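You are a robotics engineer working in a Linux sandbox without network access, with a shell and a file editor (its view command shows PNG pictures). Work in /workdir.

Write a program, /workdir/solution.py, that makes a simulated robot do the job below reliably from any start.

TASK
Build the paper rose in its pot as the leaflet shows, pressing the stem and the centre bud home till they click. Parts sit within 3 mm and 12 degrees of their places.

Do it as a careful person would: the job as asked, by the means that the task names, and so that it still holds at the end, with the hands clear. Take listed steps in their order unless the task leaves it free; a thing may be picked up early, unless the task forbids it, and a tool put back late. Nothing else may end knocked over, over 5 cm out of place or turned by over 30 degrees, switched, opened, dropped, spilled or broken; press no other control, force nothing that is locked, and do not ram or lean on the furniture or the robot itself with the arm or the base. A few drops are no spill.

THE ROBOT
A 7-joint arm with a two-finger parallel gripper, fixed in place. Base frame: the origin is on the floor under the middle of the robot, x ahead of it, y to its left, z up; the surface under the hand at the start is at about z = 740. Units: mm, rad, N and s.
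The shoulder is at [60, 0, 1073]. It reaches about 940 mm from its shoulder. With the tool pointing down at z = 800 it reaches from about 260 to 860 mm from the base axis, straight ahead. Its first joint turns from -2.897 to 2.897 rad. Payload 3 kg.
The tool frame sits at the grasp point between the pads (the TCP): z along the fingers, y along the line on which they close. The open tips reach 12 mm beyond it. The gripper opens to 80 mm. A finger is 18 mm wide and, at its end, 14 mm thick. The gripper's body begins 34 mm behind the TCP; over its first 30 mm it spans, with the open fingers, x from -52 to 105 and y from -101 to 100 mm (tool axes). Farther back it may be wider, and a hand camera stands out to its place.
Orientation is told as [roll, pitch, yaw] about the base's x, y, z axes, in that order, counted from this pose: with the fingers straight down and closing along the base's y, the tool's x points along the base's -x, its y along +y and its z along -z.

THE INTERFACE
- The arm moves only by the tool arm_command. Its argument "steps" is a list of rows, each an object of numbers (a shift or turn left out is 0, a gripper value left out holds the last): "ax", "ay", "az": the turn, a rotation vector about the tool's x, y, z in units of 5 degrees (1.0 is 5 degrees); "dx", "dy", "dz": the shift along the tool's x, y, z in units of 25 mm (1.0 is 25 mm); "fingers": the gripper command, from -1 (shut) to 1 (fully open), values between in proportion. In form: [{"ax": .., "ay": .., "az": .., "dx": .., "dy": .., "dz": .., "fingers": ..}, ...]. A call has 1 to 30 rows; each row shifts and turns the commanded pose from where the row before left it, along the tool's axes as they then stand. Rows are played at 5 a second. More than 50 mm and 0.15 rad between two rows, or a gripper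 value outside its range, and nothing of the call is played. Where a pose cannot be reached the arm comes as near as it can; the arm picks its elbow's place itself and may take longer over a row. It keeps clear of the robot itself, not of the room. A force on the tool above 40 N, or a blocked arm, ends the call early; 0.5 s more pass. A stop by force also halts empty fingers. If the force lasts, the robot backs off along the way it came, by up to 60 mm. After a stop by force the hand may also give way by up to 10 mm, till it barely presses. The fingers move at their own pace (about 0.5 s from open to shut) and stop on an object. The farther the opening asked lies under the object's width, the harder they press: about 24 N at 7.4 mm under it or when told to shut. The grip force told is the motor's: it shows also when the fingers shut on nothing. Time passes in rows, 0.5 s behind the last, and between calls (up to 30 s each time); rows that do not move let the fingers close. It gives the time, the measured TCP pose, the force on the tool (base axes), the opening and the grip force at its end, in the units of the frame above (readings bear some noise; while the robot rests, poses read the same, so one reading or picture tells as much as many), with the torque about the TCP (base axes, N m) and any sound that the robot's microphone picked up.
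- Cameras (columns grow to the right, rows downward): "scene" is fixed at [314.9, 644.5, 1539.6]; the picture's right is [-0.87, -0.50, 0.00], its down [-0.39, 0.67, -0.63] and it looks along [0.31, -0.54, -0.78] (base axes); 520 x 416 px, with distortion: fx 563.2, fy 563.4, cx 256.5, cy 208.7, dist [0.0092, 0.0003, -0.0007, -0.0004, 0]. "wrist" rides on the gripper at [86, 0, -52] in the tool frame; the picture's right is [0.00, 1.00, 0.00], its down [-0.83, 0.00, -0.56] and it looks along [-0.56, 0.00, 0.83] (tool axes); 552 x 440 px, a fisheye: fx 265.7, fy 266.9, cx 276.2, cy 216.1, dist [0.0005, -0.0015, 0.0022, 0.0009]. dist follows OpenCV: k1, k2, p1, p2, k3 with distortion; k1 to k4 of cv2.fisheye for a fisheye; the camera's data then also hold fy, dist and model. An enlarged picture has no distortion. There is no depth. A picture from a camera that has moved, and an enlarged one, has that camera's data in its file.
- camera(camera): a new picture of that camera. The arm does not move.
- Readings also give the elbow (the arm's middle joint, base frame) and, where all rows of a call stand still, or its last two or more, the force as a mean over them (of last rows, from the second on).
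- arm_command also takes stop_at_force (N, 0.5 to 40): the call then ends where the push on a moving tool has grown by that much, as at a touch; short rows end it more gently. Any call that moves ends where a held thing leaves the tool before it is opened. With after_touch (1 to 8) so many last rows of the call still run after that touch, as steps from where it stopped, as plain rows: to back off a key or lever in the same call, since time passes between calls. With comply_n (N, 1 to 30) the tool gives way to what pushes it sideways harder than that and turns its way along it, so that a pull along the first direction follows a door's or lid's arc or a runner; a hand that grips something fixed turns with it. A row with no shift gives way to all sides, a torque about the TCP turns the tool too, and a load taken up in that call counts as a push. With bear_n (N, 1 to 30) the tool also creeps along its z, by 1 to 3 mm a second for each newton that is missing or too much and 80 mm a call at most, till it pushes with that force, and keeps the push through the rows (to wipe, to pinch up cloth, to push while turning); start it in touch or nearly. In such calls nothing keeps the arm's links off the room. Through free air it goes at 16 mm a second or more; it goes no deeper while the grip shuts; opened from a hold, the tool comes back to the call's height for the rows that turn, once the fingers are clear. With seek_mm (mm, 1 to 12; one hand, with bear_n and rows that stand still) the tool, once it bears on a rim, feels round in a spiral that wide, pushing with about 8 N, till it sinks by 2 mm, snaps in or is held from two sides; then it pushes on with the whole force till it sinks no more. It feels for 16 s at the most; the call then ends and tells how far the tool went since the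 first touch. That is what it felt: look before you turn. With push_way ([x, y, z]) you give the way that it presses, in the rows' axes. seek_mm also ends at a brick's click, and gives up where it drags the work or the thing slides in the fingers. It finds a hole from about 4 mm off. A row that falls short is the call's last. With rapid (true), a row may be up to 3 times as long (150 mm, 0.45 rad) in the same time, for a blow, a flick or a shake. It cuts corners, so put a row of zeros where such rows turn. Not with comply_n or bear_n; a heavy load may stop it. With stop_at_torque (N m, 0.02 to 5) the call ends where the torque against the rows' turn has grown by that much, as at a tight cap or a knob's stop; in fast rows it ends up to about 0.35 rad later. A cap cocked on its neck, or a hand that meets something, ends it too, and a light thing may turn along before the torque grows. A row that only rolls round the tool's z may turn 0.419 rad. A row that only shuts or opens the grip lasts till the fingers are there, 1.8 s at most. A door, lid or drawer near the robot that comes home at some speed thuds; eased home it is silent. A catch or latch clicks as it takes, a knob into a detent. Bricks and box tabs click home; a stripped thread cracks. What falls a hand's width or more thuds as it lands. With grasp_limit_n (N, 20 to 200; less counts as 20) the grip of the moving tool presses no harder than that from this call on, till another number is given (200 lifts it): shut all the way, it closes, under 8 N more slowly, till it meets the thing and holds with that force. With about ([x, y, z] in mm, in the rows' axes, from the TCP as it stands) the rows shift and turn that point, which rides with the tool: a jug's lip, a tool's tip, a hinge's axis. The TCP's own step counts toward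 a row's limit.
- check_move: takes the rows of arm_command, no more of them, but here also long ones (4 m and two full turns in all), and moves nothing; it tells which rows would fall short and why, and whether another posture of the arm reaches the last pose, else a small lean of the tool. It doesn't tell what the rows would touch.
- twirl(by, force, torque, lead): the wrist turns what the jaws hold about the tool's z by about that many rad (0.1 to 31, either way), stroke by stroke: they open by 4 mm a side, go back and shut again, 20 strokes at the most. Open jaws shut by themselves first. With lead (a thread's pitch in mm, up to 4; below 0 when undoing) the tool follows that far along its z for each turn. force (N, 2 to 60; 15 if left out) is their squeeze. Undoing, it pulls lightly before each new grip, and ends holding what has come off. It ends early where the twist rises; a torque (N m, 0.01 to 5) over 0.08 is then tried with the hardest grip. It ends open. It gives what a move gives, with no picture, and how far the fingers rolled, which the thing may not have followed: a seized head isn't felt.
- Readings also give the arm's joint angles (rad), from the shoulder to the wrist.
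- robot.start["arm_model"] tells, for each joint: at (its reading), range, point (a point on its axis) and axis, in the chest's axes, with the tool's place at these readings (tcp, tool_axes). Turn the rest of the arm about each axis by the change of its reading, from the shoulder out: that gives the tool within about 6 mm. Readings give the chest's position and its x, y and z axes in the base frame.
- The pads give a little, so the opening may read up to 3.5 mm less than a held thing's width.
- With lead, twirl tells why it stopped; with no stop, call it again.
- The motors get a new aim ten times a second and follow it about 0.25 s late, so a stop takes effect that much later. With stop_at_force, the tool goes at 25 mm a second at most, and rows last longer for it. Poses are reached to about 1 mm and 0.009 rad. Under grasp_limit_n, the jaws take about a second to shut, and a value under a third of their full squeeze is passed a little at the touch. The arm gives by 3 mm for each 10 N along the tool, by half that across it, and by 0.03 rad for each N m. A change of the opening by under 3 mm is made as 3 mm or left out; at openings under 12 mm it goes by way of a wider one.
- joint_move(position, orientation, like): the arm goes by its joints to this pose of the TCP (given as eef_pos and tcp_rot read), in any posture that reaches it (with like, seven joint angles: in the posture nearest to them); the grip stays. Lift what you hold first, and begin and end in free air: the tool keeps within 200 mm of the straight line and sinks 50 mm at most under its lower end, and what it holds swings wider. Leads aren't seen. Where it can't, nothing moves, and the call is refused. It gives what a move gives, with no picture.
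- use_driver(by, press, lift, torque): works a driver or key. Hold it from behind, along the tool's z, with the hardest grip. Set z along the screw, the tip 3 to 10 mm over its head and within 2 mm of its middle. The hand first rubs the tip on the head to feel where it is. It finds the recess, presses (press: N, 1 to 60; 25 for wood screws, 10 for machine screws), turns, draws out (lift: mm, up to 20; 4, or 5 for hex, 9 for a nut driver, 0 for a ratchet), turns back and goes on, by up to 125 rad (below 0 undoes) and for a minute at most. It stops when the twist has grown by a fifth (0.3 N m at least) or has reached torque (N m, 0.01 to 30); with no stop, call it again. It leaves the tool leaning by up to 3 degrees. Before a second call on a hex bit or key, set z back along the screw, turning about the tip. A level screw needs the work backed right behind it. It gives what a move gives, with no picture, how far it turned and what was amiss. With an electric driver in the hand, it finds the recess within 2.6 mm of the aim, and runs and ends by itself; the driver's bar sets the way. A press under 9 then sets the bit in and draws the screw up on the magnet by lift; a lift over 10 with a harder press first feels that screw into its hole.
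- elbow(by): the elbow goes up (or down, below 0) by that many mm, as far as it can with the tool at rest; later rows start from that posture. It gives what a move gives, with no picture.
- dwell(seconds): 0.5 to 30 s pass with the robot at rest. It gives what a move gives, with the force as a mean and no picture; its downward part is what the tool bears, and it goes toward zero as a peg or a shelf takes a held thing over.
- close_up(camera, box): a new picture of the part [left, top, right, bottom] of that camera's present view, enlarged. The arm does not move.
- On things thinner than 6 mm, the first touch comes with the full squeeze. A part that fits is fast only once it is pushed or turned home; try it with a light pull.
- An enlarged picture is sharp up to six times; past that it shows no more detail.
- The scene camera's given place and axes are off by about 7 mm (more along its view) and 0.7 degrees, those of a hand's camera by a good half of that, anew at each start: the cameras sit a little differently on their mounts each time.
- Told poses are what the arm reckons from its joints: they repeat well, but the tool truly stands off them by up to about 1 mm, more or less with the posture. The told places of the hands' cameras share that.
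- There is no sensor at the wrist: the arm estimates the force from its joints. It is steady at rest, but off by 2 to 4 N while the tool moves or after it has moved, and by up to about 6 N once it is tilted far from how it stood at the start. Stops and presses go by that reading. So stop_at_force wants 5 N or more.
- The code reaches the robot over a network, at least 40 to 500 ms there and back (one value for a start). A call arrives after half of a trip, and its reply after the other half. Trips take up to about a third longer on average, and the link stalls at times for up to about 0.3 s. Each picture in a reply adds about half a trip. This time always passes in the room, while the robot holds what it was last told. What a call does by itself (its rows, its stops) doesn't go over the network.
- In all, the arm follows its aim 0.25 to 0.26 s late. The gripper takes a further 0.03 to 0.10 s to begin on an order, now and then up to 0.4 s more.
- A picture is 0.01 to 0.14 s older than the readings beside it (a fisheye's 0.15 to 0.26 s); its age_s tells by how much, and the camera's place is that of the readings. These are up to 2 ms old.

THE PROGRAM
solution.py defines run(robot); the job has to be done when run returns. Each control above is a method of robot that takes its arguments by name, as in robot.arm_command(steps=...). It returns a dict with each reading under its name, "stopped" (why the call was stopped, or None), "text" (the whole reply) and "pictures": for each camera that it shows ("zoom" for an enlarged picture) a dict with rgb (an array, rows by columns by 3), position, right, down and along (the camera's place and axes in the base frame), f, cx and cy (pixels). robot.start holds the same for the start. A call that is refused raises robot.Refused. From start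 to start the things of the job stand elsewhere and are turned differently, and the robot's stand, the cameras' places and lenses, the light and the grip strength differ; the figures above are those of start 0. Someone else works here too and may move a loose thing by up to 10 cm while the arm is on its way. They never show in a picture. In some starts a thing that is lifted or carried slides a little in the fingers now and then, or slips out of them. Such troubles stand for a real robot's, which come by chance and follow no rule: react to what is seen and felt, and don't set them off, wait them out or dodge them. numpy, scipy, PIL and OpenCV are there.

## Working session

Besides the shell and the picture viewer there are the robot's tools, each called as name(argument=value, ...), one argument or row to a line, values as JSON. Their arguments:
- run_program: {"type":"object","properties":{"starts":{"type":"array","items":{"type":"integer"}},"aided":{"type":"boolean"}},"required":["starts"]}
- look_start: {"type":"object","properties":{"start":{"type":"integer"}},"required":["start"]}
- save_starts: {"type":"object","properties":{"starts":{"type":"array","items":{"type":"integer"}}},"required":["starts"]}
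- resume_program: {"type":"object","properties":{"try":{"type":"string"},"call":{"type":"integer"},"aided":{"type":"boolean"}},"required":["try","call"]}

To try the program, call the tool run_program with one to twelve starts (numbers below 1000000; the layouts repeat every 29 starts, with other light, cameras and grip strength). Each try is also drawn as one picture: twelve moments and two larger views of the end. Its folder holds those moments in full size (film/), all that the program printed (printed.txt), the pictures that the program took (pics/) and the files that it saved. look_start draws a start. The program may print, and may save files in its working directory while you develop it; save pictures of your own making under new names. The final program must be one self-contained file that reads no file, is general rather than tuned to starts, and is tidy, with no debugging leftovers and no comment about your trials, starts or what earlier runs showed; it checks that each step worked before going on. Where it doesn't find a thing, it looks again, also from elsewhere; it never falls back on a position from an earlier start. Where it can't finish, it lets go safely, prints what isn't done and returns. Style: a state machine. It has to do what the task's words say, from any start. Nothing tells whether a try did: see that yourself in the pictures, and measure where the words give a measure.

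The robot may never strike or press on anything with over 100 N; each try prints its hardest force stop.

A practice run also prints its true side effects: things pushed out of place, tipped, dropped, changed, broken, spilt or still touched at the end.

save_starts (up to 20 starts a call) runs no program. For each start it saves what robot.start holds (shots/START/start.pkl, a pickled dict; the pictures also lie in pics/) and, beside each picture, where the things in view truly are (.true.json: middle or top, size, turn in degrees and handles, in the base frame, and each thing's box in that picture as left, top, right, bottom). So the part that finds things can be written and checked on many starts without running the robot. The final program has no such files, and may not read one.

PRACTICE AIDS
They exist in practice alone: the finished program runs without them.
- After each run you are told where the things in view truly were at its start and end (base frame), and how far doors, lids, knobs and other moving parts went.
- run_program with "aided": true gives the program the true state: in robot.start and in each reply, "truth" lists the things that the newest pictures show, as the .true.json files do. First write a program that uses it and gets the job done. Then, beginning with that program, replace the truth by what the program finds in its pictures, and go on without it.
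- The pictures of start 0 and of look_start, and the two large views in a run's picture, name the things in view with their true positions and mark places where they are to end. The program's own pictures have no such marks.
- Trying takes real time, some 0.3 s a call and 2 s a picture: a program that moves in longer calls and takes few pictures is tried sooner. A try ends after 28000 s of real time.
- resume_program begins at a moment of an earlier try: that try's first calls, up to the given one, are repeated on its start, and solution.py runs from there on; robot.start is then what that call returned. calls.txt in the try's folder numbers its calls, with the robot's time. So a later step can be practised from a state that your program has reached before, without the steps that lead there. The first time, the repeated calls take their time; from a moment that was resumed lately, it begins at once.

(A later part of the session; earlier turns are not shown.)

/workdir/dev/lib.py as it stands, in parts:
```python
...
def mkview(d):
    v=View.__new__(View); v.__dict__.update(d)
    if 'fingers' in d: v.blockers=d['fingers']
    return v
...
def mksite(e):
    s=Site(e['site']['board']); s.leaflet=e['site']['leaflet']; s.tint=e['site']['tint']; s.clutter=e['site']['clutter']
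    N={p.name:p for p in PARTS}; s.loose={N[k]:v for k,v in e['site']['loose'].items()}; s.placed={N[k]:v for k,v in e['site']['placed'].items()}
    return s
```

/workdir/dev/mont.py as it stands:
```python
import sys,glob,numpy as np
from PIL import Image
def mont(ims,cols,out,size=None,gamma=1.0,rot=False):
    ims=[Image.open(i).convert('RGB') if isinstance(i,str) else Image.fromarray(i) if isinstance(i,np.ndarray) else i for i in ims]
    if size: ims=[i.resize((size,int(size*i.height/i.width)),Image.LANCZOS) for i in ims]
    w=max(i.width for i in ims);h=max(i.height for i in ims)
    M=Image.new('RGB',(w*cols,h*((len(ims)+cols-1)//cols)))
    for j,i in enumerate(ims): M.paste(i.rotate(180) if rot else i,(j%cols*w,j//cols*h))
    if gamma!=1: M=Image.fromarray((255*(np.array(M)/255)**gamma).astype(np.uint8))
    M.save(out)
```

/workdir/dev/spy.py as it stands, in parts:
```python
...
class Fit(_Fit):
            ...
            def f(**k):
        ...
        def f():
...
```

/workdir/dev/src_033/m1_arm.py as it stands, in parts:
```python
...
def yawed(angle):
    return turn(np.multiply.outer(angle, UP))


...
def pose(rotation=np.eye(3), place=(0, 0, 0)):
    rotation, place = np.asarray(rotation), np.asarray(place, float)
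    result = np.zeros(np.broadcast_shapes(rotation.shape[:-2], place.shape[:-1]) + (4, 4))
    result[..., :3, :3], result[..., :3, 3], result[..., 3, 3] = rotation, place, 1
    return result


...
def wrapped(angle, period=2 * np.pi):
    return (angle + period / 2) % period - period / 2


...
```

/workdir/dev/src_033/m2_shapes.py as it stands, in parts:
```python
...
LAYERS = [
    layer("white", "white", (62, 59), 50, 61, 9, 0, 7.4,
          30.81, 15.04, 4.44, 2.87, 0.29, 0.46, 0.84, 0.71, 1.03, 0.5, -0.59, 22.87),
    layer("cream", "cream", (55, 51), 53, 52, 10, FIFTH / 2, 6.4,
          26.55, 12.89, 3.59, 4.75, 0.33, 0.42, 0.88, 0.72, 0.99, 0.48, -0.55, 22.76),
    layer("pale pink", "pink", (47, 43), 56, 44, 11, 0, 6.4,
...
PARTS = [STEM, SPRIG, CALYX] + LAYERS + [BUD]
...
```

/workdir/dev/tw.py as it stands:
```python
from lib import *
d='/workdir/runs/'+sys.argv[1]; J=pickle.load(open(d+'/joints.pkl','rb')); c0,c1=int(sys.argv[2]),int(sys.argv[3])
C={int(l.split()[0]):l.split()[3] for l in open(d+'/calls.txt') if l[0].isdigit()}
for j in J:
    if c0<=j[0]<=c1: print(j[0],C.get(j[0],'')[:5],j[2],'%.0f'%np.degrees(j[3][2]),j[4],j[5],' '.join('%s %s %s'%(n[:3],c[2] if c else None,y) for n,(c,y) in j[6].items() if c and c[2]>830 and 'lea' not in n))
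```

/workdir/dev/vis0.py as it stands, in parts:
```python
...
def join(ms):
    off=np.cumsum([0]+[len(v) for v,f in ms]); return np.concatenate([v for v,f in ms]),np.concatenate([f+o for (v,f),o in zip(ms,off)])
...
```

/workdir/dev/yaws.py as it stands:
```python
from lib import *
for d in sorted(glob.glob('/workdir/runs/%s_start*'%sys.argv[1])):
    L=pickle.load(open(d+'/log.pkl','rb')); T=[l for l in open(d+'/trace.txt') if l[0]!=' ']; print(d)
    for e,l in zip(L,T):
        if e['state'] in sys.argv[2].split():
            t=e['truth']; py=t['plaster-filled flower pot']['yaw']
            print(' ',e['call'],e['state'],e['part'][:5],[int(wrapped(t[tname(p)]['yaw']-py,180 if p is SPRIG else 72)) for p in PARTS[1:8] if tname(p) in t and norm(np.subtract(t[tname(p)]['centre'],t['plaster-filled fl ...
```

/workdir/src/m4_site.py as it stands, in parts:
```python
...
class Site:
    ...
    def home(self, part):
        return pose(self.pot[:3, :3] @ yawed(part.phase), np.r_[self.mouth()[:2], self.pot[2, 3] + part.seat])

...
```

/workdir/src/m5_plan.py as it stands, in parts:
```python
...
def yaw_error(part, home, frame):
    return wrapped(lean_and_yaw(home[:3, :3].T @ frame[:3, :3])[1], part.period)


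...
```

run_program(
  starts=[29,43,44,46],
  aided=true,
)

```text
start 29: the program ran to its end; ended at 2039 s after 1596 calls; force stops 0; side effects: none; picture: runs/037_start29/film.png
truly, at the start (base frame, mm): leaf sprig middle [686.0, 428.0, 764.0], turned -109.0 degrees; green calyx middle [460.0, 68.0, 750.0], turned -34.0 degrees; white petal layer middle [622.0, -5.0, 760.0], turned 178.0 degrees; cream petal layer middle [605.0, 373.0, 760.0], turned 100.0 degrees; pale pink petal layer middle [564.0, 282.0, 760.0], turned -62.0 degrees; deep pink petal layer middle [597.0, -76.0, 760.0], turned -47.0 degrees; red petal layer middle [693.0, 333.0, 760.0], turned 164.0 degrees; rose stem middle [687.0, 295.0, 798.0], turned -90.0 degrees; centre bud middle [569.0, 177.0, 757.0], turned -18.0 degrees; plaster-filled flower pot middle [657.0, 190.0, 774.0], turned -90.0 degrees; rose project board middle [617.0, 190.0, 754.0], turned -90.0 degrees
truly, at the end (base frame, mm): leaf sprig middle [656.0, 189.0, 814.0], turned -91.0 degrees; green calyx middle [656.0, 187.0, 839.0], turned -91.0 degrees; white petal layer middle [656.0, 190.0, 860.0], turned 117.0 degrees; cream petal layer middle [656.0, 190.0, 863.0], turned -96.0 degrees; pale pink petal layer middle [656.0, 190.0, 866.0], turned -14.0 degrees; deep pink petal layer middle [656.0, 190.0, 869.0], turned -14.0 degrees; red petal layer middle [656.0, 190.0, 872.0], turned 46.0 degrees; centre bud middle [657.0, 190.0, 880.0], turned 67.0 degrees; plaster-filled flower pot middle [657.0, 190.0, 774.0], turned -90.0 degrees; rose project board middle [616.0, 190.0, 754.0], turned -90.0 degrees; rose leaflet middle [876.0, 156.0, 873.0], turned -90.0 degrees
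leaf sprig: it cannot be made out in the hand; leaf sprig: a move ended early: stopped in row 1; leaf sprig: it has moved; calyx: a move ended early: the held thing left t; calyx: it is not where it was expected; calyx: it is not where it was expected; calyx: it is not where it was expected; calyx: it is not where it was expected; calyx: it is not where it was expected; calyx: it is not where it was expected; calyx: it is not where it was expected; calyx: it is not where it was expected; calyx: it is not where it was expected; centre bud: a move ended early: stopped in row 6; The rose is built.

start 43: the program ran to its end; ended at 1196 s after 1119 calls; force stops 0; side effects: none; picture: runs/037_start43/film.png
truly, at the start (base frame, mm): leaf sprig middle [416.0, 718.0, 764.0], turned -72.0 degrees; green calyx middle [337.0, 621.0, 759.0], turned 180.0 degrees; white petal layer middle [688.0, 361.0, 760.0], turned 88.0 degrees; cream petal layer middle [312.0, 535.0, 760.0], turned -155.0 degrees; pale pink petal layer middle [600.0, 278.0, 760.0], turned -114.0 degrees; deep pink petal layer middle [477.0, 379.0, 760.0], turned -43.0 degrees; red petal layer middle [547.0, 453.0, 760.0], turned 115.0 degrees; rose stem middle [454.0, 659.0, 798.0], turned -45.0 degrees; centre bud middle [422.0, 534.0, 757.0], turned 143.0 degrees; rose project board middle [479.0, 535.0, 754.0], turned -45.0 degrees; plaster-filled flower pot middle [507.0, 564.0, 774.0], turned -45.0 degrees
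truly, at the end (base frame, mm): leaf sprig middle [507.0, 563.0, 814.0], turned -39.0 degrees; green calyx middle [506.0, 565.0, 839.0], turned 99.0 degrees; white petal layer middle [507.0, 563.0, 860.0], turned 29.0 degrees; cream petal layer middle [507.0, 563.0, 863.0], turned -120.0 degrees; pale pink petal layer middle [507.0, 563.0, 866.0], turned -45.0 degrees; deep pink petal layer middle [507.0, 563.0, 869.0], turned -45.0 degrees; red petal layer middle [507.0, 563.0, 872.0], turned 90.0 degrees; centre bud middle [507.0, 563.0, 880.0], turned -125.0 degrees; plaster-filled flower pot middle [507.0, 563.0, 774.0], turned -45.0 degrees; rose project board middle [479.0, 535.0, 754.0], turned -45.0 degrees; rose leaflet middle [676.0, 737.0, 873.0], turned -42.0 degrees
cream: a move ended early: stopped in row 5: the; cream: a move ended early: stopped in row 2: the; cream: it is not where it was expected; pale pink: a move ended early: stopped in row 6:; pale pink: it cannot be made out in the hand; pale pink: a move ended early: stopped in row 1:; The rose is built.

start 44: the program ran to its end; ended at 949 s after 872 calls; force stops 0; side effects: none; picture: runs/037_start44/film.png
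truly, at the start (base frame, mm): leaf sprig middle [613.0, 341.0, 764.0], turned -107.0 degrees; green calyx middle [781.0, 325.0, 759.0], turned 7.0 degrees; white petal layer middle [661.0, 6.0, 760.0], turned -157.0 degrees; cream petal layer middle [636.0, 483.0, 760.0], turned -56.0 degrees; pale pink petal layer middle [776.0, 59.0, 760.0], turned 171.0 degrees; deep pink petal layer middle [579.0, -83.0, 760.0], turned 149.0 degrees; red petal layer middle [544.0, 19.0, 760.0], turned 116.0 degrees; rose stem middle [737.0, 295.0, 798.0], turned -90.0 degrees; centre bud middle [627.0, 188.0, 757.0], turned -132.0 degrees; plaster-filled flower pot middle [707.0, 190.0, 774.0], turned -90.0 degrees; rose project board middle [667.0, 190.0, 754.0], turned -90.0 degrees
truly, at the end (base frame, mm): leaf sprig middle [707.0, 190.0, 814.0], turned -90.0 degrees; green calyx middle [709.0, 190.0, 839.0], turned -19.0 degrees; white petal layer middle [707.0, 190.0, 860.0], turned 46.0 degrees; cream petal layer middle [707.0, 190.0, 863.0], turned 126.0 degrees; pale pink petal layer middle [707.0, 190.0, 866.0], turned -159.0 degrees; deep pink petal layer middle [707.0, 190.0, 869.0], turned -91.0 degrees; red petal layer middle [707.0, 190.0, 872.0], turned 53.0 degrees; centre bud middle [707.0, 190.0, 880.0], turned -113.0 degrees; plaster-filled flower pot middle [707.0, 190.0, 774.0], turned -90.0 degrees; rose project board middle [667.0, 190.0, 754.0], turned -90.0 degrees; rose leaflet middle [935.0, 211.0, 873.0], turned -84.0 degrees
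The rose is built.

start 46: the program ran to its end; ended at 1077 s after 952 calls; force stops 0; side effects: none; picture: runs/037_start46/film.png
truly, at the start (base frame, mm): leaf sprig middle [364.0, 489.0, 764.0], turned -108.0 degrees; green calyx middle [607.0, 577.0, 759.0], turned 46.0 degrees; white petal layer middle [648.0, 502.0, 760.0], turned -87.0 degrees; cream petal layer middle [282.0, 564.0, 760.0], turned 103.0 degrees; pale pink petal layer middle [409.0, 405.0, 755.0], turned 141.0 degrees; deep pink petal layer middle [379.0, 315.0, 751.0], turned -137.0 degrees; red petal layer middle [597.0, 321.0, 760.0], turned -88.0 degrees; rose stem middle [419.0, 694.0, 798.0], turned -45.0 degrees; centre bud middle [431.0, 528.0, 757.0], turned 77.0 degrees; plaster-filled flower pot middle [472.0, 599.0, 774.0], turned -45.0 degrees; rose project board middle [443.0, 571.0, 754.0], turned -45.0 degrees
truly, at the end (base frame, mm): leaf sprig middle [472.0, 599.0, 814.0], turned 129.0 degrees; green calyx middle [473.0, 597.0, 839.0], turned -44.0 degrees; white petal layer middle [472.0, 599.0, 860.0], turned -44.0 degrees; cream petal layer middle [472.0, 599.0, 863.0], turned 101.0 degrees; pale pink petal layer middle [472.0, 599.0, 866.0], turned -44.0 degrees; deep pink petal layer middle [472.0, 599.0, 869.0], turned -102.0 degrees; red petal layer middle [472.0, 599.0, 872.0], turned -117.0 degrees; centre bud middle [471.0, 599.0, 880.0], turned 134.0 degrees; plaster-filled flower pot middle [471.0, 599.0, 774.0], turned -45.0 degrees; rose project board middle [443.0, 571.0, 754.0], turned -45.0 degrees; rose leaflet middle [673.0, 730.0, 873.0], turned -49.0 degrees
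deep pink: a move ended early: stopped in row 1:; The rose is built.
```

```bash
cd /workdir; python dev/yaws.py 037 "twist finish"; grep -v "^ " runs/037_start29/trace.txt | cut -c1-150 | sed -n 18,75p
```

```text
/workdir/runs/037_start29
  976 twist white [1, 0, -1] w69.3/0 
  1067 twist cream [0, 0, -4, -9] w59.6/0 
  1159 twist pale  [0, 0, -4, -9, 0] w51.9/0 
  1193 twist cream [-1, -1, -9, -6, 5] w60.3/0 
  1304 twist deep  [-1, -1, -9, -6, 4, 4] w43.3/0 
  1429 twist red p [-1, -1, -9, -6, 4, 4, -8] w35.3/0 
  1594 finish centr [-1, -1, -9, -6, 4, 4, -8] w79.5/0 
/workdir/runs/037_start43
  317 twist white [6, 0, 2] w69.0/0 
  435 twist cream [6, 0, 2, -20] w44.8/0 SETBACK a move ended early: stopped in row 2: the 
  537 twist cream [6, 0, 2, -3] w60.0/0 
  742 twist pale  [6, 0, 2, -3, 1] w52.3/0 
  843 twist deep  [6, 0, 2, -3, 1, 0] w43.1/0 
  949 twist red p [6, 0, 2, -3, 1, 1, -9] w35.4/0 
  1117 finish centr [6, 0, 2, -3, 0, 0, -9] w80.0/0 
/workdir/runs/037_start44
  330 twist white [0, -1, -8] w69.5/0 
  413 twist cream [0, -1, -8, 0] w60.4/0 
  509 twist pale  [0, -1, -8, 0, 3] w51.7/0 
  612 twist deep  [0, -1, -8, 0, 3, -1] w43.3/0 
  719 twist red p [0, -1, -8, 0, 3, -1, -1] w35.7/0 
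  870 finish centr [0, -1, -8, 0, 3, -1, -1] w80.2/0 
/workdir/runs/037_start46
  340 twist white [-6, 1, 0] w69.0/0 
  419 twist cream [-6, 1, 0, 1] w60.2/0 
  518 twist pale  [-6, 1, 1, 2, 2] w52.0/0 
  614 twist deep  [-6, 1, 1, 2, 1, 32] w28.6/0 SETBACK a move ended early: stopped in row 1: the 
  664 twist deep  [-6, 1, 1, 2, 1, 18] w43.9/0 
  709 twist deep  [-6, 1, 1, 2, 1, 1] w43.5/0 
  816 twist red p [-6, 1, 1, 2, 1, 15, 0] w35.4/0 
  950 finish centr [-6, 1, 1, 2, 1, 15, 0] w79.9/0 
147 t201 recover leaf  cpu0.0 w0.0/0 tilt+0  SETBACK a move ended early: stopped in row 1: the held thing left the tool; the commanded pose is now the
148 t203 recover leaf  cpu0.1 w0.0/0 tilt+0  
150 t216 survey leaf  cpu1.1 w0.0/0 tilt+15  
162 t228 locate leaf  cpu3.3 w0.0/0 tilt-15 [lea q0.94 -1.3,0.2,-0.5 0,0,-10] 
171 t240 reach leaf  cpu3.3 w21.0/0 tilt+0 [lea q0.08 2.0,-0.3,0.2 -0,-0,-0] SETBACK it has moved
176 t242 recover leaf  cpu0.1 w21.0/0 tilt+0  
177 t254 find_board leaf  cpu1.2 w21.0/0 tilt+15  
190 t278 calibrate leaf  cpu7.5 w21.0/0 tilt-0 [pot q0.67 2.4,2.0,0.0 -0,-0,-0] 
210 t298 survey leaf  cpu1.1 w21.0/0 tilt+15  
222 t310 locate leaf  cpu3.6 w21.0/0 tilt+0 [lea q0.95 -1.6,-0.4,-0.7 20,11,-2] 
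232 t321 reach leaf  cpu3.2 w21.0/0 tilt+0 [lea q0.94 -0.5,0.0,-0.3 0,0,-0] 
237 t336 grasp leaf  cpu0.1 w12.7/18 tilt+0 [lea q0.91 -0.3,0.4,-0.6 0,-0,1] 
249 t337 inspect leaf  cpu0.1 w12.7/18 tilt+0 [lea q0.93 -0.6,0.4,-0.4 0,-0,1] 
251 t348 aim leaf  cpu1.0 w12.6/19 tilt-0 [tip q0.93 -0.2,-0.1,-0.1 -0,-0,-0] 
259 t369 thread leaf  cpu0.5 w12.6/19 tilt+0 [lea q0.93 -0.1,-0.0,0.1 -0,-0,-0] [lea q0.89 0.0,-0.0,-0.0 0,0,0] 
273 t372 release leaf  cpu0.1 w20.6/0 tilt+0  
275 t379 verify leaf  cpu0.6 w20.6/0 tilt+0 [lea q0.94 -0.0,-0.4,-0.7 -0,-0,2] 
283 t388 locate calyx cpu2.9 w20.6/0 tilt-0 [cal q0.94 -0.2,-0.1,-0.2 -9,19,2] 
292 t397 reach calyx cpu1.4 w48.6/0 tilt+5 [cal q0.97 -0.5,0.3,-0.3 -0,-0,-0] 
297 t412 grasp calyx cpu0.2 w38.6/18 tilt+5 [cal q0.92 -2.0,0.4,1.4 -0,-1,1] 
308 t413 inspect calyx cpu0.2 w38.6/19 tilt+5 [cal q0.92 -0.9,0.4,0.7 -0,-1,1] 
310 t419 aim calyx cpu0.6 w34.3/0 tilt+5  SETBACK a move ended early: the held thing left the tool; the commanded pose is now the measured one
312 t421 recover calyx cpu0.0 w34.3/0 tilt+5  
314 t448 survey calyx cpu2.2 w34.3/0 tilt+15  
338 t459 locate calyx cpu2.7 w34.3/0 tilt+0 [cal q0.27 -0.7,1.0,1.8 -5,-5,-11] SETBACK it is not where it was expected
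347 t463 recover calyx cpu0.0 w34.3/0 tilt+0  
348 t490 survey calyx cpu1.9 w34.3/0 tilt+8  
374 t504 locate calyx cpu3.0 w34.3/0 tilt-0 [cal q0.27 -0.0,-0.7,-1.9 -2,-8,-0] SETBACK it is not where it was expected
384 t508 recover calyx cpu0.0 w34.3/0 tilt-0  
385 t524 find_board calyx cpu0.8 w34.3/0 tilt+15  
399 t548 calibrate calyx cpu4.4 w34.3/0 tilt-0 [pot q0.66 0.4,1.8,0.0 -0,0,-0] 
422 t581 survey calyx cpu1.7 w34.3/0 tilt+15  
446 t592 locate calyx cpu2.7 w34.3/0 tilt+0 [cal q0.28 1.0,1.6,-1.6 -8,-1,-3] SETBACK it is not where it was expected
455 t596 recover calyx cpu0.0 w34.3/0 tilt+0  
456 t624 survey calyx cpu1.5 w34.3/0 tilt+8  
482 t634 locate calyx cpu2.7 w34.3/0 tilt+0 [cal q0.29 -0.7,1.0,1.8 -6,-4,-10] SETBACK it is not where it was expected
490 t638 recover calyx cpu0.0 w34.3/0 tilt+0  
491 t668 survey calyx cpu2.0 w34.3/0 tilt+15  
515 t678 locate calyx cpu4.6 w34.3/0 tilt+0 [cal q0.28 1.3,-0.5,-0.5 -3,-9,4] SETBACK it is not where it was expected
524 t684 recover calyx cpu0.1 w34.3/0 tilt+0  
525 t701 find_board calyx cpu1.0 w34.3/0 tilt+15  
539 t725 calibrate calyx cpu5.5 w34.3/0 tilt-0 [pot q0.65 2.5,2.0,0.0 -0,-0,0] 
562 t758 survey calyx cpu2.0 w34.3/0 tilt+15  
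586 t770 locate calyx cpu3.2 w34.3/0 tilt+0 [cal q0.27 1.3,1.6,-1.0 -7,-2,-4] SETBACK it is not where it was expected
595 t774 recover calyx cpu0.0 w34.3/0 tilt+0  
596 t803 survey calyx cpu2.3 w34.3/0 tilt+8  
622 t813 locate calyx cpu3.9 w34.3/0 tilt-0 [cal q0.29 -1.0,0.8,1.9 -7,-4,-11] SETBACK it is not where it was expected
630 t818 recover calyx cpu0.1 w34.3/0 tilt-0  
631 t848 survey calyx cpu2.0 w34.3/0 tilt+15  
655 t858 locate calyx cpu3.6 w34.3/0 tilt+0 [cal q0.28 0.3,-1.2,-1.6 5,1,2] SETBACK it is not where it was expected
664 t863 recover calyx cpu0.0 w34.3/0 tilt+0  
665 t879 find_board calyx cpu0.9 w34.3/0 tilt+15  
679 t901 calibrate calyx cpu7.3 w34.3/0 tilt+0 [pot q0.67 0.4,2.1,0.0 -0,-0,0] 
699 t936 survey calyx cpu1.9 w34.3/0 tilt+15  
723 t947 locate calyx cpu3.0 w34.3/0 tilt+0 [cal q0.30 -2.6,0.8,-1.5 -12,6,1] SETBACK it is not where it was expected
732 t951 recover calyx cpu0.0 w34.3/0 tilt+0  
733 t966 survey calyx cpu0.9 w34.3/0 tilt+15  
745 t974 locate calyx cpu2.0 w34.3/0 tilt+0 [cal q0.90 0.9,-0.8,-0.4 -16,17,-6] 
```

```bash
cd /workdir; grep -v "^ " runs/037_start46/trace.txt | cut -c1-230 | tail -12; cat dev/lib.py; cat dev/t_sv.py; python - <<'E'
import pickle
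L=pickle.load(open('/workdir/runs/037_start29/log.pkl','rb'))
for e in L:
    if 300<e['call']<760 and e['state'] in('survey','locate'):
        t=e['truth']['green calyx']; l=e['site']['loose'].get('calyx')
        print(e['call'],e['state'],t['centre'],None if l is None else l[:3,3].round(), e['truth']['leaf sprig']['centre'])
E
```

```text
865 t987 verify red p cpu0.8 w35.4/0 tilt+0 [red q0.80 -0.3,-0.1,-0.5 -1,0,-1] 
873 t994 locate centr cpu0.9 w35.4/0 tilt+0 [cen q0.93 -0.1,0.3,0.2 8,-0,-1] 
881 t1001 reach centr cpu0.4 w25.5/0 tilt+2 [cen q0.98 -0.3,-0.5,-0.2 -1,0,-0] 
887 t1015 grasp centr cpu0.1 w15.6/20 tilt+2 [cen q0.98 -0.5,0.6,-0.4 0,-3,-1] 
899 t1016 inspect centr cpu0.1 w15.6/20 tilt+2 [cen q0.99 -0.6,0.7,-0.4 0,-3,-1] 
901 t1027 aim centr cpu0.6 w15.6/20 tilt+60 [tip q0.88 -0.3,-0.9,-0.0 -0,0,-0] 
911 t1048 thread centr cpu0.6 w15.6/20 tilt+92 [cen q0.97 -0.2,-0.1,0.1 0,0,0] [cen q0.89 0.2,0.1,-0.2 -0,0,0] 
930 t1050 release centr cpu0.0 w24.8/0 tilt+92  
932 t1050 verify centr cpu0.0 w24.8/0 tilt+92  
932 t1063 review centr cpu0.9 w24.8/0 tilt+0 [red q0.80 -0.2,-0.0,-0.3 -0,0,2] 
943 t1075 press centr cpu0.1 w0.0/31 tilt-0  
950 t1077 finish centr cpu0.0 w79.9/0 tilt-0  
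import sys,pickle,json,time,glob,os
for _f in sorted(glob.glob('/workdir/src/m[1-6]*.py')): exec(compile(open(_f).read(),_f,'exec'))
from mont import mont
np.set_printoptions(suppress=True,linewidth=200)
def mkview(d):
    v=View.__new__(View); v.__dict__.update(d)
    if 'fingers' in d: v.blockers=d['fingers']
    return v
def logs(pat=('018','019')):
    out={}
    for p in pat:
        for f in glob.glob(f'/workdir/runs/{p}_start*/log.pkl'): out[int(f.split('start')[1].split('/')[0])]=pickle.load(open(f,'rb'))
    return dict(sorted(out.items()))
TN={'stem':'rose stem','calyx':'green calyx'}
def tname(p): return TN.get(p.name,p.name)
class Plot:
    def __init__(s,x0,x1,y0,y1,n=700):
        s.r=(x0,x1,y0,y1); s.n=n; s.im=np.full((n,n,3),255,np.uint8)
        for v in np.arange(-4,4,.25):
            a=s.px(v,v); c=(150,150,150) if v%1==0 else (225,225,225)
            cv2.line(s.im,(a[0],0),(a[0],n),c); cv2.line(s.im,(0,a[1]),(n,a[1]),c); cv2.putText(s.im,'%g'%v,(a[0],n-4),0,.35,(0,0,0)); cv2.putText(s.im,'%g'%v,(0,a[1]),0,.35,(0,0,0))
    def px(s,x,y): x0,x1,y0,y1=s.r; return int((x-x0)/(x1-x0)*s.n),int((y1-y)/(y1-y0)*s.n)
    def dots(s,q,c,r=3):
        for x,y in np.reshape(q,(-1,2)): cv2.circle(s.im,s.px(x,y),r,c,-1)
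COL=dict(zip([p.name for p in PARTS],[(0,0,0),(0,120,0),(0,255,0),(150,150,150),(230,190,0),(255,150,180),(220,0,200),(110,0,0),(255,0,0)]))

def drawn(shape,frame,view,gamma=.7):
    o=Outline(shape,frame,view,7); im=(255*(view.rgb/255)**gamma).astype(np.uint8)
    for a,b in zip(o.pixels,o.weights): cv2.circle(im,tuple(np.round(a*8).astype(int)),10,(0,255,255) if b>.5 else (255,255,0),-1,cv2.LINE_AA,3)
    return im
def label(im,t):
    cv2.putText(im,t,(6,26),0,.9,(255,255,255),2); return im
def mksite(e):
    s=Site(e['site']['board']); s.leaflet=e['site']['leaflet']; s.tint=e['site']['tint']; s.clutter=e['site']['clutter']
    N={p.name:p for p in PARTS}; s.loose={N[k]:v for k,v in e['site']['loose'].items()}; s.placed={N[k]:v for k,v in e['site']['placed'].items()}
    return s
from lib import *
from PIL import Image
def wides(d,L,i):
    calls=[int(l.split()[0]) for l in open(d+'calls.txt') if l.split()[-1]=='camera']
    fs=sorted(glob.glob(d+'pics/*wrist.json')+glob.glob(d+'pics/*scene.json'),key=lambda f:int(os.path.basename(f).split('_')[0]))[2:]; assert len(fs)==len(calls),(len(fs),len(calls))
    out=[]; e=L[i]
    for n,f in zip(calls,fs):
        if e['call']<n<=L[i+1]['call']:
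            S=json.load(open(f)); S['rgb']=np.array(Image.open(f[:-4]+'png').convert('RGB')); v=View(S)
            v.camera=v.told@inv(L[0]['mount'])@e['mount']; c,t=joined([box_mesh(*b) for b in finger_boxes(e['width'])])
            out.append(v.behind((carried(v.camera@inv(e['mount']),c),t)))
    return out
if __name__=='__main__':
    d='/workdir/runs/%s/'%sys.argv[1]; L=pickle.load(open(d+'log.pkl','rb')); i=next(i for i,e in enumerate(L) if e['call']==int(sys.argv[2]) and e['state']=='survey')
    V=wides(d,L,i); s=mksite(L[i]); B=s.survey(V); ims=[]
    for b in B: print(b.colour,s.on_board(b.place).round(),b.size.round(),'%.1f'%b.doubt,[(p.name[:5],round(b.mismatch(p),1)) for p in PARTS if b.mismatch(p)<12])
    for v in V:
        t=TopView(v,s.board); t.read_colours(s.tint); m=colour_mask('white',t.red,t.blue)&(t.steepness>.55); m=ndimage.binary_opening(ndimage.binary_closing(m&~t.bare,iterations=2),iterations=2)
        ims.append(np.vstack([t.rgb[::-1],np.dstack([m*255,m*255,t.bare*120]).astype(np.uint8)[::-1]]))
    Image.fromarray(np.hstack(ims[:3])).save('/tmp/m.png')
314 survey [375.0, -44.0, 1008.0] None [657.0, 190.0, 814.0]
338 locate [741.0, 202.0, 888.0] None [657.0, 190.0, 814.0]
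348 survey [329.0, 431.0, 1014.0] None [657.0, 190.0, 814.0]
374 locate [730.0, 254.0, 889.0] None [657.0, 190.0, 814.0]
422 survey [375.0, -45.0, 1009.0] None [657.0, 190.0, 814.0]
446 locate [682.0, 272.0, 888.0] None [657.0, 190.0, 814.0]
456 survey [330.0, 432.0, 1014.0] None [657.0, 190.0, 814.0]
482 locate [684.0, 96.0, 888.0] None [657.0, 190.0, 814.0]
491 survey [375.0, -44.0, 1008.0] None [657.0, 190.0, 814.0]
515 locate [730.0, 254.0, 888.0] None [657.0, 190.0, 814.0]
562 survey [375.0, -44.0, 1008.0] None [657.0, 190.0, 814.0]
586 locate [681.0, 272.0, 888.0] None [657.0, 190.0, 814.0]
596 survey [329.0, 431.0, 1014.0] None [657.0, 190.0, 814.0]
622 locate [684.0, 97.0, 888.0] None [657.0, 190.0, 814.0]
631 survey [375.0, -44.0, 1008.0] None [657.0, 190.0, 814.0]
655 locate [730.0, 255.0, 888.0] None [657.0, 190.0, 814.0]
699 survey [376.0, -44.0, 1008.0] None [657.0, 190.0, 814.0]
723 locate [681.0, 271.0, 887.0] None [657.0, 190.0, 814.0]
733 survey [625.0, -47.0, 767.0] [623. -45. 751.] [657.0, 190.0, 814.0]
745 locate [625.0, -47.0, 767.0] [623. -55. 770.] [657.0, 190.0, 814.0]
```

```bash
cd /workdir; ls runs/037_start29/pics | sed -n 1,400p | grep png | tr '\n' ' ' | cut -c1-1500; python dev/tw.py 037_start29 300 330 | cut -c1-120; python - <<'E'
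import pickle,numpy as np
J=pickle.load(open('/workdir/runs/037_start29/joints.pkl','rb'))
for j in J:
    if 305<=j[0]<=325 or 728<j[0]<745: print(j[0],j[2],j[3],j[4],j[6].get('green calyx'))
E
grep -v "^ " runs/037_start46/trace.txt | cut -c1-330 | tail -22 | head -10
```

```text
000_scene.png 000_wrist.png 001_scene.png 005_wrist.png 010_wrist.png 015_wrist.png 022_zoom.png 027_zoom.png 032_zoom.png 037_zoom.png 041_zoom.png 046_wrist.png 051_wrist.png 056_wrist.png 061_zoom.png 065_zoom.png 074_zoom.png 082_zoom.png 085_zoom.png 092_zoom.png 097_zoom.png 1000_zoom.png 1003_zoom.png 1009_zoom.png 1013_zoom.png 1017_zoom.png 1024_zoom.png 102_zoom.png 1031_zoom.png 1035_zoom.png 1052_zoom.png 1056_zoom.png 1062_zoom.png 1066_zoom.png 1074_zoom.png 1080_zoom.png 1083_zoom.png 1089_zoom.png 1093_zoom.png 1097_zoom.png 1107_zoom.png 1117_zoom.png 1124_zoom.png 1128_zoom.png 1150_zoom.png 1154_zoom.png 1158_zoom.png 1162_zoom.png 1166_zoom.png 1170_zoom.png 1176_zoom.png 117_zoom.png 1183_zoom.png 1186_zoom.png 1190_zoom.png 1194_zoom.png 1198_zoom.png 1210_zoom.png 1217_zoom.png 1221_zoom.png 1244_zoom.png 1248_zoom.png 1252_zoom.png 1256_zoom.png 126_zoom.png 1275_zoom.png 1279_zoom.png 1283_zoom.png 1287_zoom.png 1291_zoom.png 1295_zoom.png 1299_zoom.png 1303_zoom.png 1308_zoom.png 131_zoom.png 1320_zoom.png 1323_zoom.png 1327_zoom.png 1331_zoom.png 1335_zoom.png 1345_zoom.png 1357_zoom.png 1364_zoom.png 1368_zoom.png 136_zoom.png 1385_zoom.png 1390_zoom.png 1394_zoom.png 1398_zoom.png 1402_zoom.png 1406_zoom.png 1410_zoom.png 1414_zoom.png 1418_zoom.png 141_zoom.png 1422_zoom.png 1430_zoom.png 1441_zoom.png 1444_zoom.png 1449_zoom.png 1453_zoom.png 1457_zoom.png 1472_zoom.png 1484_zoom.png 148_zoom.png 1491_zoom.png 1495_zoom.png 1512_zoom.png 1516_zo
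300 arm_c [453.0, 70.6, 778.8] 2 48.6 [-1.0, -2.1, -0.3] 
301 dwell [453.1, 70.6, 778.9] 2 48.6 [-1.1, -2.0, -0.3] 
302 arm_c [453.6, 70.3, 778.5] 2 48.6 [-2.0, 0.0, -0.6] 
303 dwell [453.4, 70.4, 778.4] 2 48.6 [-2.0, 0.0, -0.8] 
304 arm_c [452.0, 70.0, 756.0] 2 48.6 [-2.7, -1.9, -0.4] 
305 arm_c [451.9, 70.0, 756.1] 2 38.6 [-2.7, -1.9, -0.3] 
306 dwell [452.0, 70.0, 756.1] 2 38.6 [-2.7, -1.8, -0.4] 
308 arm_c [451.2, 70.1, 801.1] 2 38.6 [-2.3, -1.0, -3.3] 
309 dwell [451.2, 70.2, 800.8] 2 38.6 [-2.0, -1.0, -3.4] 
311 arm_c [451.7, 70.7, 936.9] 2 38.6 [-1.8, -0.8, -0.4] gre 931.0 -35.0
312 joint [631.2, 123.6, 962.4] 11 34.3 [-3.0, -2.0, -2.7] gre 951.0 -73.0
313 dwell [631.1, 123.5, 962.3] 11 34.3 [-3.0, -2.0, -2.7] gre 951.0 -73.0
314 arm_c [631.0, 123.2, 992.3] 11 34.3 [-3.4, -1.2, -1.6] gre 981.0 -73.0
316 arm_c [606.4, -34.0, 1021.6] 0 34.3 [-2.2, 0.7, -1.3] gre 1008.0 -79.0
317 dwell [606.6, -33.5, 1021.4] 0 34.3 [-2.3, 0.6, -1.3] gre 1008.0 -79.0
320 arm_c [602.9, 214.0, 1021.4] -1 34.3 [-3.2, -2.8, -1.8] gre 1009.0 -79.0
321 dwell [603.0, 213.9, 1021.9] -1 34.3 [-3.0, -2.0, -1.7] gre 1009.0 -79.0
324 arm_c [592.3, 453.2, 1020.5] -1 34.3 [-2.8, -0.8, -0.9] gre 1009.0 -79.0
325 dwell [592.5, 452.8, 1020.7] -1 34.3 [-2.5, -0.4, -1.3] gre 1009.0 -79.0
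327 arm_c [592.5, 452.9, 1025.3] -1 34.3 [-1.9, -2.6, -2.5] gre 1014.0 -79.0
328 joint [317.8, 440.8, 1025.1] -0 34.3 [-1.1, -1.6, 0.2] gre 1014.0 -81.0
329 dwell [318.1, 441.0, 1024.9] -0 34.3 [-1.1, -1.5, 0.1] gre 1014.0 -81.0
305 [451.9, 70.0, 756.1] [0.002, 0.084, 0.04] 38.6 ([460.0, 68.0, 750.0], -35.0)
306 [452.0, 70.0, 756.1] [0.002, 0.084, 0.04] 38.6 ([460.0, 68.0, 750.0], -35.0)
308 [451.2, 70.1, 801.1] [0.002, 0.084, 0.04] 38.6 ([459.0, 68.0, 795.0], -35.0)
309 [451.2, 70.2, 800.8] [0.002, 0.084, 0.04] 38.6 ([459.0, 68.0, 795.0], -35.0)
311 [451.7, 70.7, 936.9] [0.0, 0.084, 0.04] 38.6 ([460.0, 69.0, 931.0], -35.0)
312 [631.2, 123.6, 962.4] [-0.005, 0.084, 0.189] 34.3 ([644.0, 117.0, 951.0], -73.0)
313 [631.1, 123.5, 962.3] [-0.005, 0.084, 0.189] 34.3 ([643.0, 116.0, 951.0], -73.0)
314 [631.0, 123.2, 992.3] [-0.005, 0.084, 0.189] 34.3 ([643.0, 116.0, 981.0], -73.0)
316 [606.4, -34.0, 1021.6] [0.014, 0.258, 0.005] 34.3 ([615.0, -43.0, 1008.0], -79.0)
317 [606.6, -33.5, 1021.4] [0.012, 0.258, 0.005] 34.3 ([615.0, -42.0, 1008.0], -79.0)
320 [602.9, 214.0, 1021.4] [-0.087, 0.248, -0.016] 34.3 ([612.0, 204.0, 1009.0], -79.0)
321 [603.0, 213.9, 1021.9] [-0.085, 0.248, -0.016] 34.3 ([612.0, 204.0, 1009.0], -79.0)
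324 [592.3, 453.2, 1020.5] [-0.159, 0.21, -0.021] 34.3 ([602.0, 443.0, 1009.0], -79.0)
325 [592.5, 452.8, 1020.7] [-0.157, 0.21, -0.021] 34.3 ([603.0, 442.0, 1009.0], -79.0)
730 [666.8, 272.6, 899.0] [-0.002, 0.0, 0.635] 34.3 ([681.0, 271.0, 887.0], -44.0)
731 [666.8, 272.5, 898.9] [0.0, 0.0, 0.633] 34.3 ([681.0, 271.0, 887.0], -44.0)
733 [667.3, 272.8, 928.7] [0.0, 0.0, 0.633] 34.3 ([681.0, 272.0, 917.0], -44.0)
734 [666.8, 273.1, 1020.8] [0.0, 0.0, 0.633] 34.3 ([680.0, 272.0, 1009.0], -44.0)
735 [592.6, 453.6, 1021.4] [-0.16, 0.209, -0.019] 34.3 ([602.0, 443.0, 1009.0], -74.0)
736 [592.8, 453.4, 1021.4] [-0.159, 0.21, -0.017] 34.3 ([602.0, 443.0, 1009.0], -74.0)
738 [592.7, 453.2, 1022.2] [-0.159, 0.21, -0.017] 34.3 ([602.0, 443.0, 1010.0], -74.0)
739 [603.0, 213.5, 1021.8] [-0.086, 0.246, -0.014] 34.3 ([612.0, 203.0, 1008.0], -73.0)
740 [603.1, 213.7, 1021.7] [-0.087, 0.247, -0.014] 34.3 ([612.0, 203.0, 1008.0], -73.0)
743 [606.5, -32.2, 1022.2] [0.012, 0.262, 0.004] 34.3 ([625.0, -47.0, 767.0], 3.0)
744 [606.6, -32.2, 1022.3] [0.012, 0.262, 0.004] 34.3 ([625.0, -47.0, 767.0], 3.0)
784 t902 inspect red p cpu0.3 w25.2/20 tilt+0 [red q0.81 -0.1,0.8,-0.0 1,1,-0] 
786 t911 aim red p cpu0.9 w25.2/20 tilt-2 [tip q0.92 -0.3,-0.2,0.1 -0,0,0] 
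794 t925 thread red p cpu0.9 w25.2/20 tilt+2 [red q0.79 -0.4,0.1,0.5 0,-2,1] [red q0.81 -0.5,-0.1,0.3 -2,-0,0] 
806 t927 release red p cpu0.1 w36.0/0 tilt+2  
808 t933 verify red p cpu0.9 w36.0/0 tilt+0 [red q0.82 -0.4,-0.2,-0.4 -0,-0,0] 
816 t953 twist red p cpu0.2 w35.4/0 tilt+0  
833 t959 verify white cpu1.0 w35.4/0 tilt+0 [whi q0.80 0.1,-0.4,-0.7 -0,-1,0] 
841 t966 verify cream cpu0.9 w35.4/0 tilt+0 [cre q0.82 -0.0,-0.1,-0.2 1,-1,-0] 
849 t973 verify pale  cpu0.9 w35.4/0 tilt+0 [pal q0.82 0.1,-0.2,-0.5 1,-0,-0] 
857 t980 verify deep  cpu0.8 w35.4/0 tilt+0 [dee q0.71 0.4,0.3,0.5 1,-2,5] 
```

```bash
cd /workdir; cat > dev/t_ver.py <<'E'
from lib import *
N={p.name:p for p in PARTS}
for d in sorted(sum([glob.glob('/workdir/runs/%s*'%a) for a in sys.argv[1:]],[])):
    L=pickle.load(open(d+'/log.pkl','rb')); print(d)
    for e in L:
        if e['state']=='verify' and N[e['part']] in LAYERS and e['fits']:
            p=N[e['part']]; s=mksite(e); home=s.home(p); V=[mkview(v) for v in e['fits'][0]['views']]; t=e['truth']
            te=wrapped(t[p.name]['yaw']-t['plaster-filled flower pot']['yaw'],72)
            old=max(e['fits'],key=lambda f:f['q'])
            F=[Fit(p.shape,home@pose(yawed(rad(y))),V,[1,1,3,.06,.06,.15],0,3) for y in range(-36,36,12)]
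            b=max(F,key=lambda f:f.quality); eo=np.degrees(yaw_error(p,home,old['frame']))-te; en=np.degrees(yaw_error(p,home,b.frame))-te
            print(' ',e['call'],p.name[:5],'true %d old %.0f q%.2f new %.0f q%.2f'%(te,wrapped(eo,72),old['q'],wrapped(en,72),b.quality),' '.join('%.0f:%.2f'%(np.degrees(yaw_error(p,home,f.frame)),f.quality) for f in F))
E
export OMP_NUM_THREADS=1; (python dev/t_ver.py 037_start46 > /tmp/a.txt & python dev/t_ver.py 037_start29 > /tmp/b.txt; wait); cat /tmp/a.txt /tmp/b.txt
```

```text
/workdir/runs/037_start46
  332 white true 28 old -0 q0.71 new -1 q0.70 28:0.70 29:0.67 -11:0.42 18:0.54 27:0.70 28:0.70
  353 white true 0 old -0 q0.74 new 0 q0.75 -33:0.39 -8:0.60 -0:0.74 -0:0.74 0:0.75 14:0.48
  411 cream true 24 old -1 q0.82 new 0 q0.83 24:0.83 -28:0.53 -5:0.52 13:0.62 24:0.81 24:0.83
  437 white true 0 old 1 q0.81 new 1 q0.81 -35:0.48 -9:0.55 -0:0.79 1:0.81 1:0.81 13:0.49
  445 cream true 1 old -0 q0.80 new -1 q0.81 -32:0.62 -15:0.56 -0:0.81 1:0.80 1:0.79 11:0.65
  510 pale  true -25 old -2 q0.83 new -1 q0.83 -27:0.82 -26:0.83 -26:0.82 -2:0.60 11:0.58 33:0.61
  531 white true 1 old -0 q0.81 new -0 q0.81 -36:0.44 -18:0.49 0:0.80 1:0.81 2:0.75 21:0.48
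  539 cream true 2 old -1 q0.80 new -1 q0.80 36:0.60 -19:0.62 -1:0.79 1:0.80 1:0.78 16:0.66
  547 pale  true 2 old -2 q0.85 new -2 q0.85 -33:0.57 -13:0.69 -0:0.85 0:0.85 0:0.85 22:0.60
  606 deep  true 34 old -0 q0.81 new -0 q0.81 34:0.81 -34:0.76 -14:0.61 5:0.68 16:0.65 33:0.80
  655 deep  true 32 old -19 q0.68 new -1 q0.81 31:0.80 -31:0.71 -14:0.59 3:0.65 13:0.68 31:0.81
  677 white true 1 old 1 q0.81 new 1 q0.81 -35:0.45 -16:0.51 -0:0.79 2:0.81 2:0.79 23:0.51
  685 cream true 2 old -1 q0.81 new -1 q0.81 35:0.62 -15:0.64 0:0.79 1:0.81 3:0.75 14:0.69
  693 pale  true 1 old -1 q0.83 new -1 q0.84 34:0.65 -23:0.62 -1:0.83 -0:0.84 0:0.84 26:0.65
  701 deep  true 18 old -1 q0.82 new -1 q0.82 29:0.67 -25:0.62 -14:0.66 4:0.66 17:0.82 18:0.82
  726 white true 1 old -0 q0.80 new -0 q0.80 -34:0.41 -15:0.53 -0:0.78 1:0.80 2:0.77 20:0.52
  734 cream true 2 old -1 q0.82 new -1 q0.82 -34:0.62 -15:0.64 0:0.79 1:0.82 2:0.77 13:0.68
  742 pale  true 1 old -1 q0.84 new -1 q0.84 35:0.61 -19:0.66 -1:0.84 0:0.84 0:0.81 28:0.63
  750 deep  true 1 old -2 q0.82 new -2 q0.82 -35:0.66 -19:0.66 -1:0.81 -1:0.82 2:0.77 23:0.65
  808 red p true -15 old -1 q0.82 new -1 q0.82 -29:0.73 -17:0.81 -16:0.82 -6:0.73 14:0.71 22:0.70
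  833 white true 1 old -0 q0.80 new -0 q0.80 -35:0.45 -15:0.50 0:0.80 1:0.80 2:0.77 23:0.53
  841 cream true 2 old -1 q0.82 new -1 q0.82 -36:0.62 -15:0.66 -0:0.80 1:0.82 2:0.77 13:0.71
  849 pale  true 1 old -1 q0.82 new -1 q0.82 -36:0.65 -23:0.62 -1:0.80 -0:0.82 0:0.82 28:0.63
  857 deep  true 15 old -11 q0.71 new 0 q0.77 35:0.65 -26:0.62 -9:0.64 5:0.70 15:0.77 16:0.76
  865 red p true 0 old -1 q0.80 new -1 q0.80 36:0.69 -18:0.73 -6:0.77 -1:0.80 0:0.75 21:0.69
/workdir/runs/037_start29
  968 white true -27 old 1 q0.80 new 1 q0.78 -26:0.78 -26:0.78 -26:0.78 -18:0.59 17:0.46 -27:0.75
  989 white true -1 old 1 q0.80 new 1 q0.80 -29:0.46 -0:0.77 0:0.80 0:0.80 0:0.80 3:0.70
  1059 cream true 33 old 0 q0.76 new 0 q0.79 34:0.77 34:0.76 -17:0.47 3:0.48 27:0.62 33:0.79
  1085 white true -4 old 1 q0.81 new 1 q0.81 -33:0.46 -11:0.64 -3:0.81 -3:0.81 -2:0.76 23:0.49
  1093 cream true -9 old 1 q0.75 new 1 q0.75 -34:0.51 -9:0.75 -8:0.75 -8:0.75 -0:0.62 19:0.56
  1151 pale  true -19 old 0 q0.84 new 0 q0.84 -19:0.84 -19:0.83 -19:0.83 -18:0.80 8:0.52 -35:0.50
  1177 white true -4 old 1 q0.79 new 0 q0.80 -32:0.46 -4:0.78 -4:0.80 -3:0.79 -2:0.78 19:0.46
  1185 cream true -9 old -1 q0.78 new -1 q0.77 35:0.52 -10:0.77 -10:0.77 -6:0.74 -0:0.65 27:0.45
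  1208 white true -9 old 1 q0.80 new 1 q0.80 -32:0.47 -8:0.80 -8:0.80 -8:0.80 7:0.50 19:0.48
  1216 cream true -6 old 3 q0.74 new 3 q0.74 -36:0.53 -22:0.54 -7:0.73 -3:0.74 5:0.58 26:0.50
  1224 pale  true 5 old -0 q0.83 new 0 q0.83 32:0.54 -12:0.58 5:0.83 5:0.83 5:0.83 5:0.83
  1296 deep  true 26 old 1 q0.80 new 1 q0.80 27:0.80 36:0.66 -12:0.63 7:0.58 27:0.80 27:0.80
  1317 white true -9 old 1 q0.78 new 1 q0.78 -27:0.49 -8:0.78 -8:0.78 -8:0.78 0:0.60 21:0.48
  1325 cream true -6 old 1 q0.74 new 3 q0.74 32:0.57 -16:0.53 -6:0.73 -3:0.74 2:0.67 27:0.56
  1333 pale  true 4 old 0 q0.80 new 0 q0.80 -35:0.58 -28:0.56 3:0.78 4:0.80 4:0.78 14:0.61
  1341 deep  true 4 old 0 q0.80 new 1 q0.80 36:0.57 -17:0.57 4:0.79 4:0.80 5:0.80 7:0.77
  1421 red p true 18 old 1 q0.81 new 1 q0.81 23:0.72 -28:0.62 1:0.61 12:0.75 18:0.80 19:0.81
  1442 white true -9 old 1 q0.78 new 1 q0.79 -26:0.50 -8:0.79 -8:0.78 -8:0.78 -4:0.72 20:0.46
  1450 cream true -6 old 1 q0.72 new -1 q0.72 35:0.58 -9:0.63 -7:0.72 -4:0.72 -0:0.70 28:0.48
  1458 pale  true 4 old -0 q0.80 new 0 q0.82 31:0.45 -18:0.55 3:0.78 4:0.80 4:0.82 8:0.63
  1466 deep  true 4 old 1 q0.77 new 3 q0.76 -33:0.61 -17:0.64 -0:0.72 5:0.74 7:0.76 18:0.67
  1474 red p true -8 old 1 q0.79 new 1 q0.80 -31:0.62 -12:0.74 -7:0.80 -7:0.79 4:0.63 25:0.61
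```

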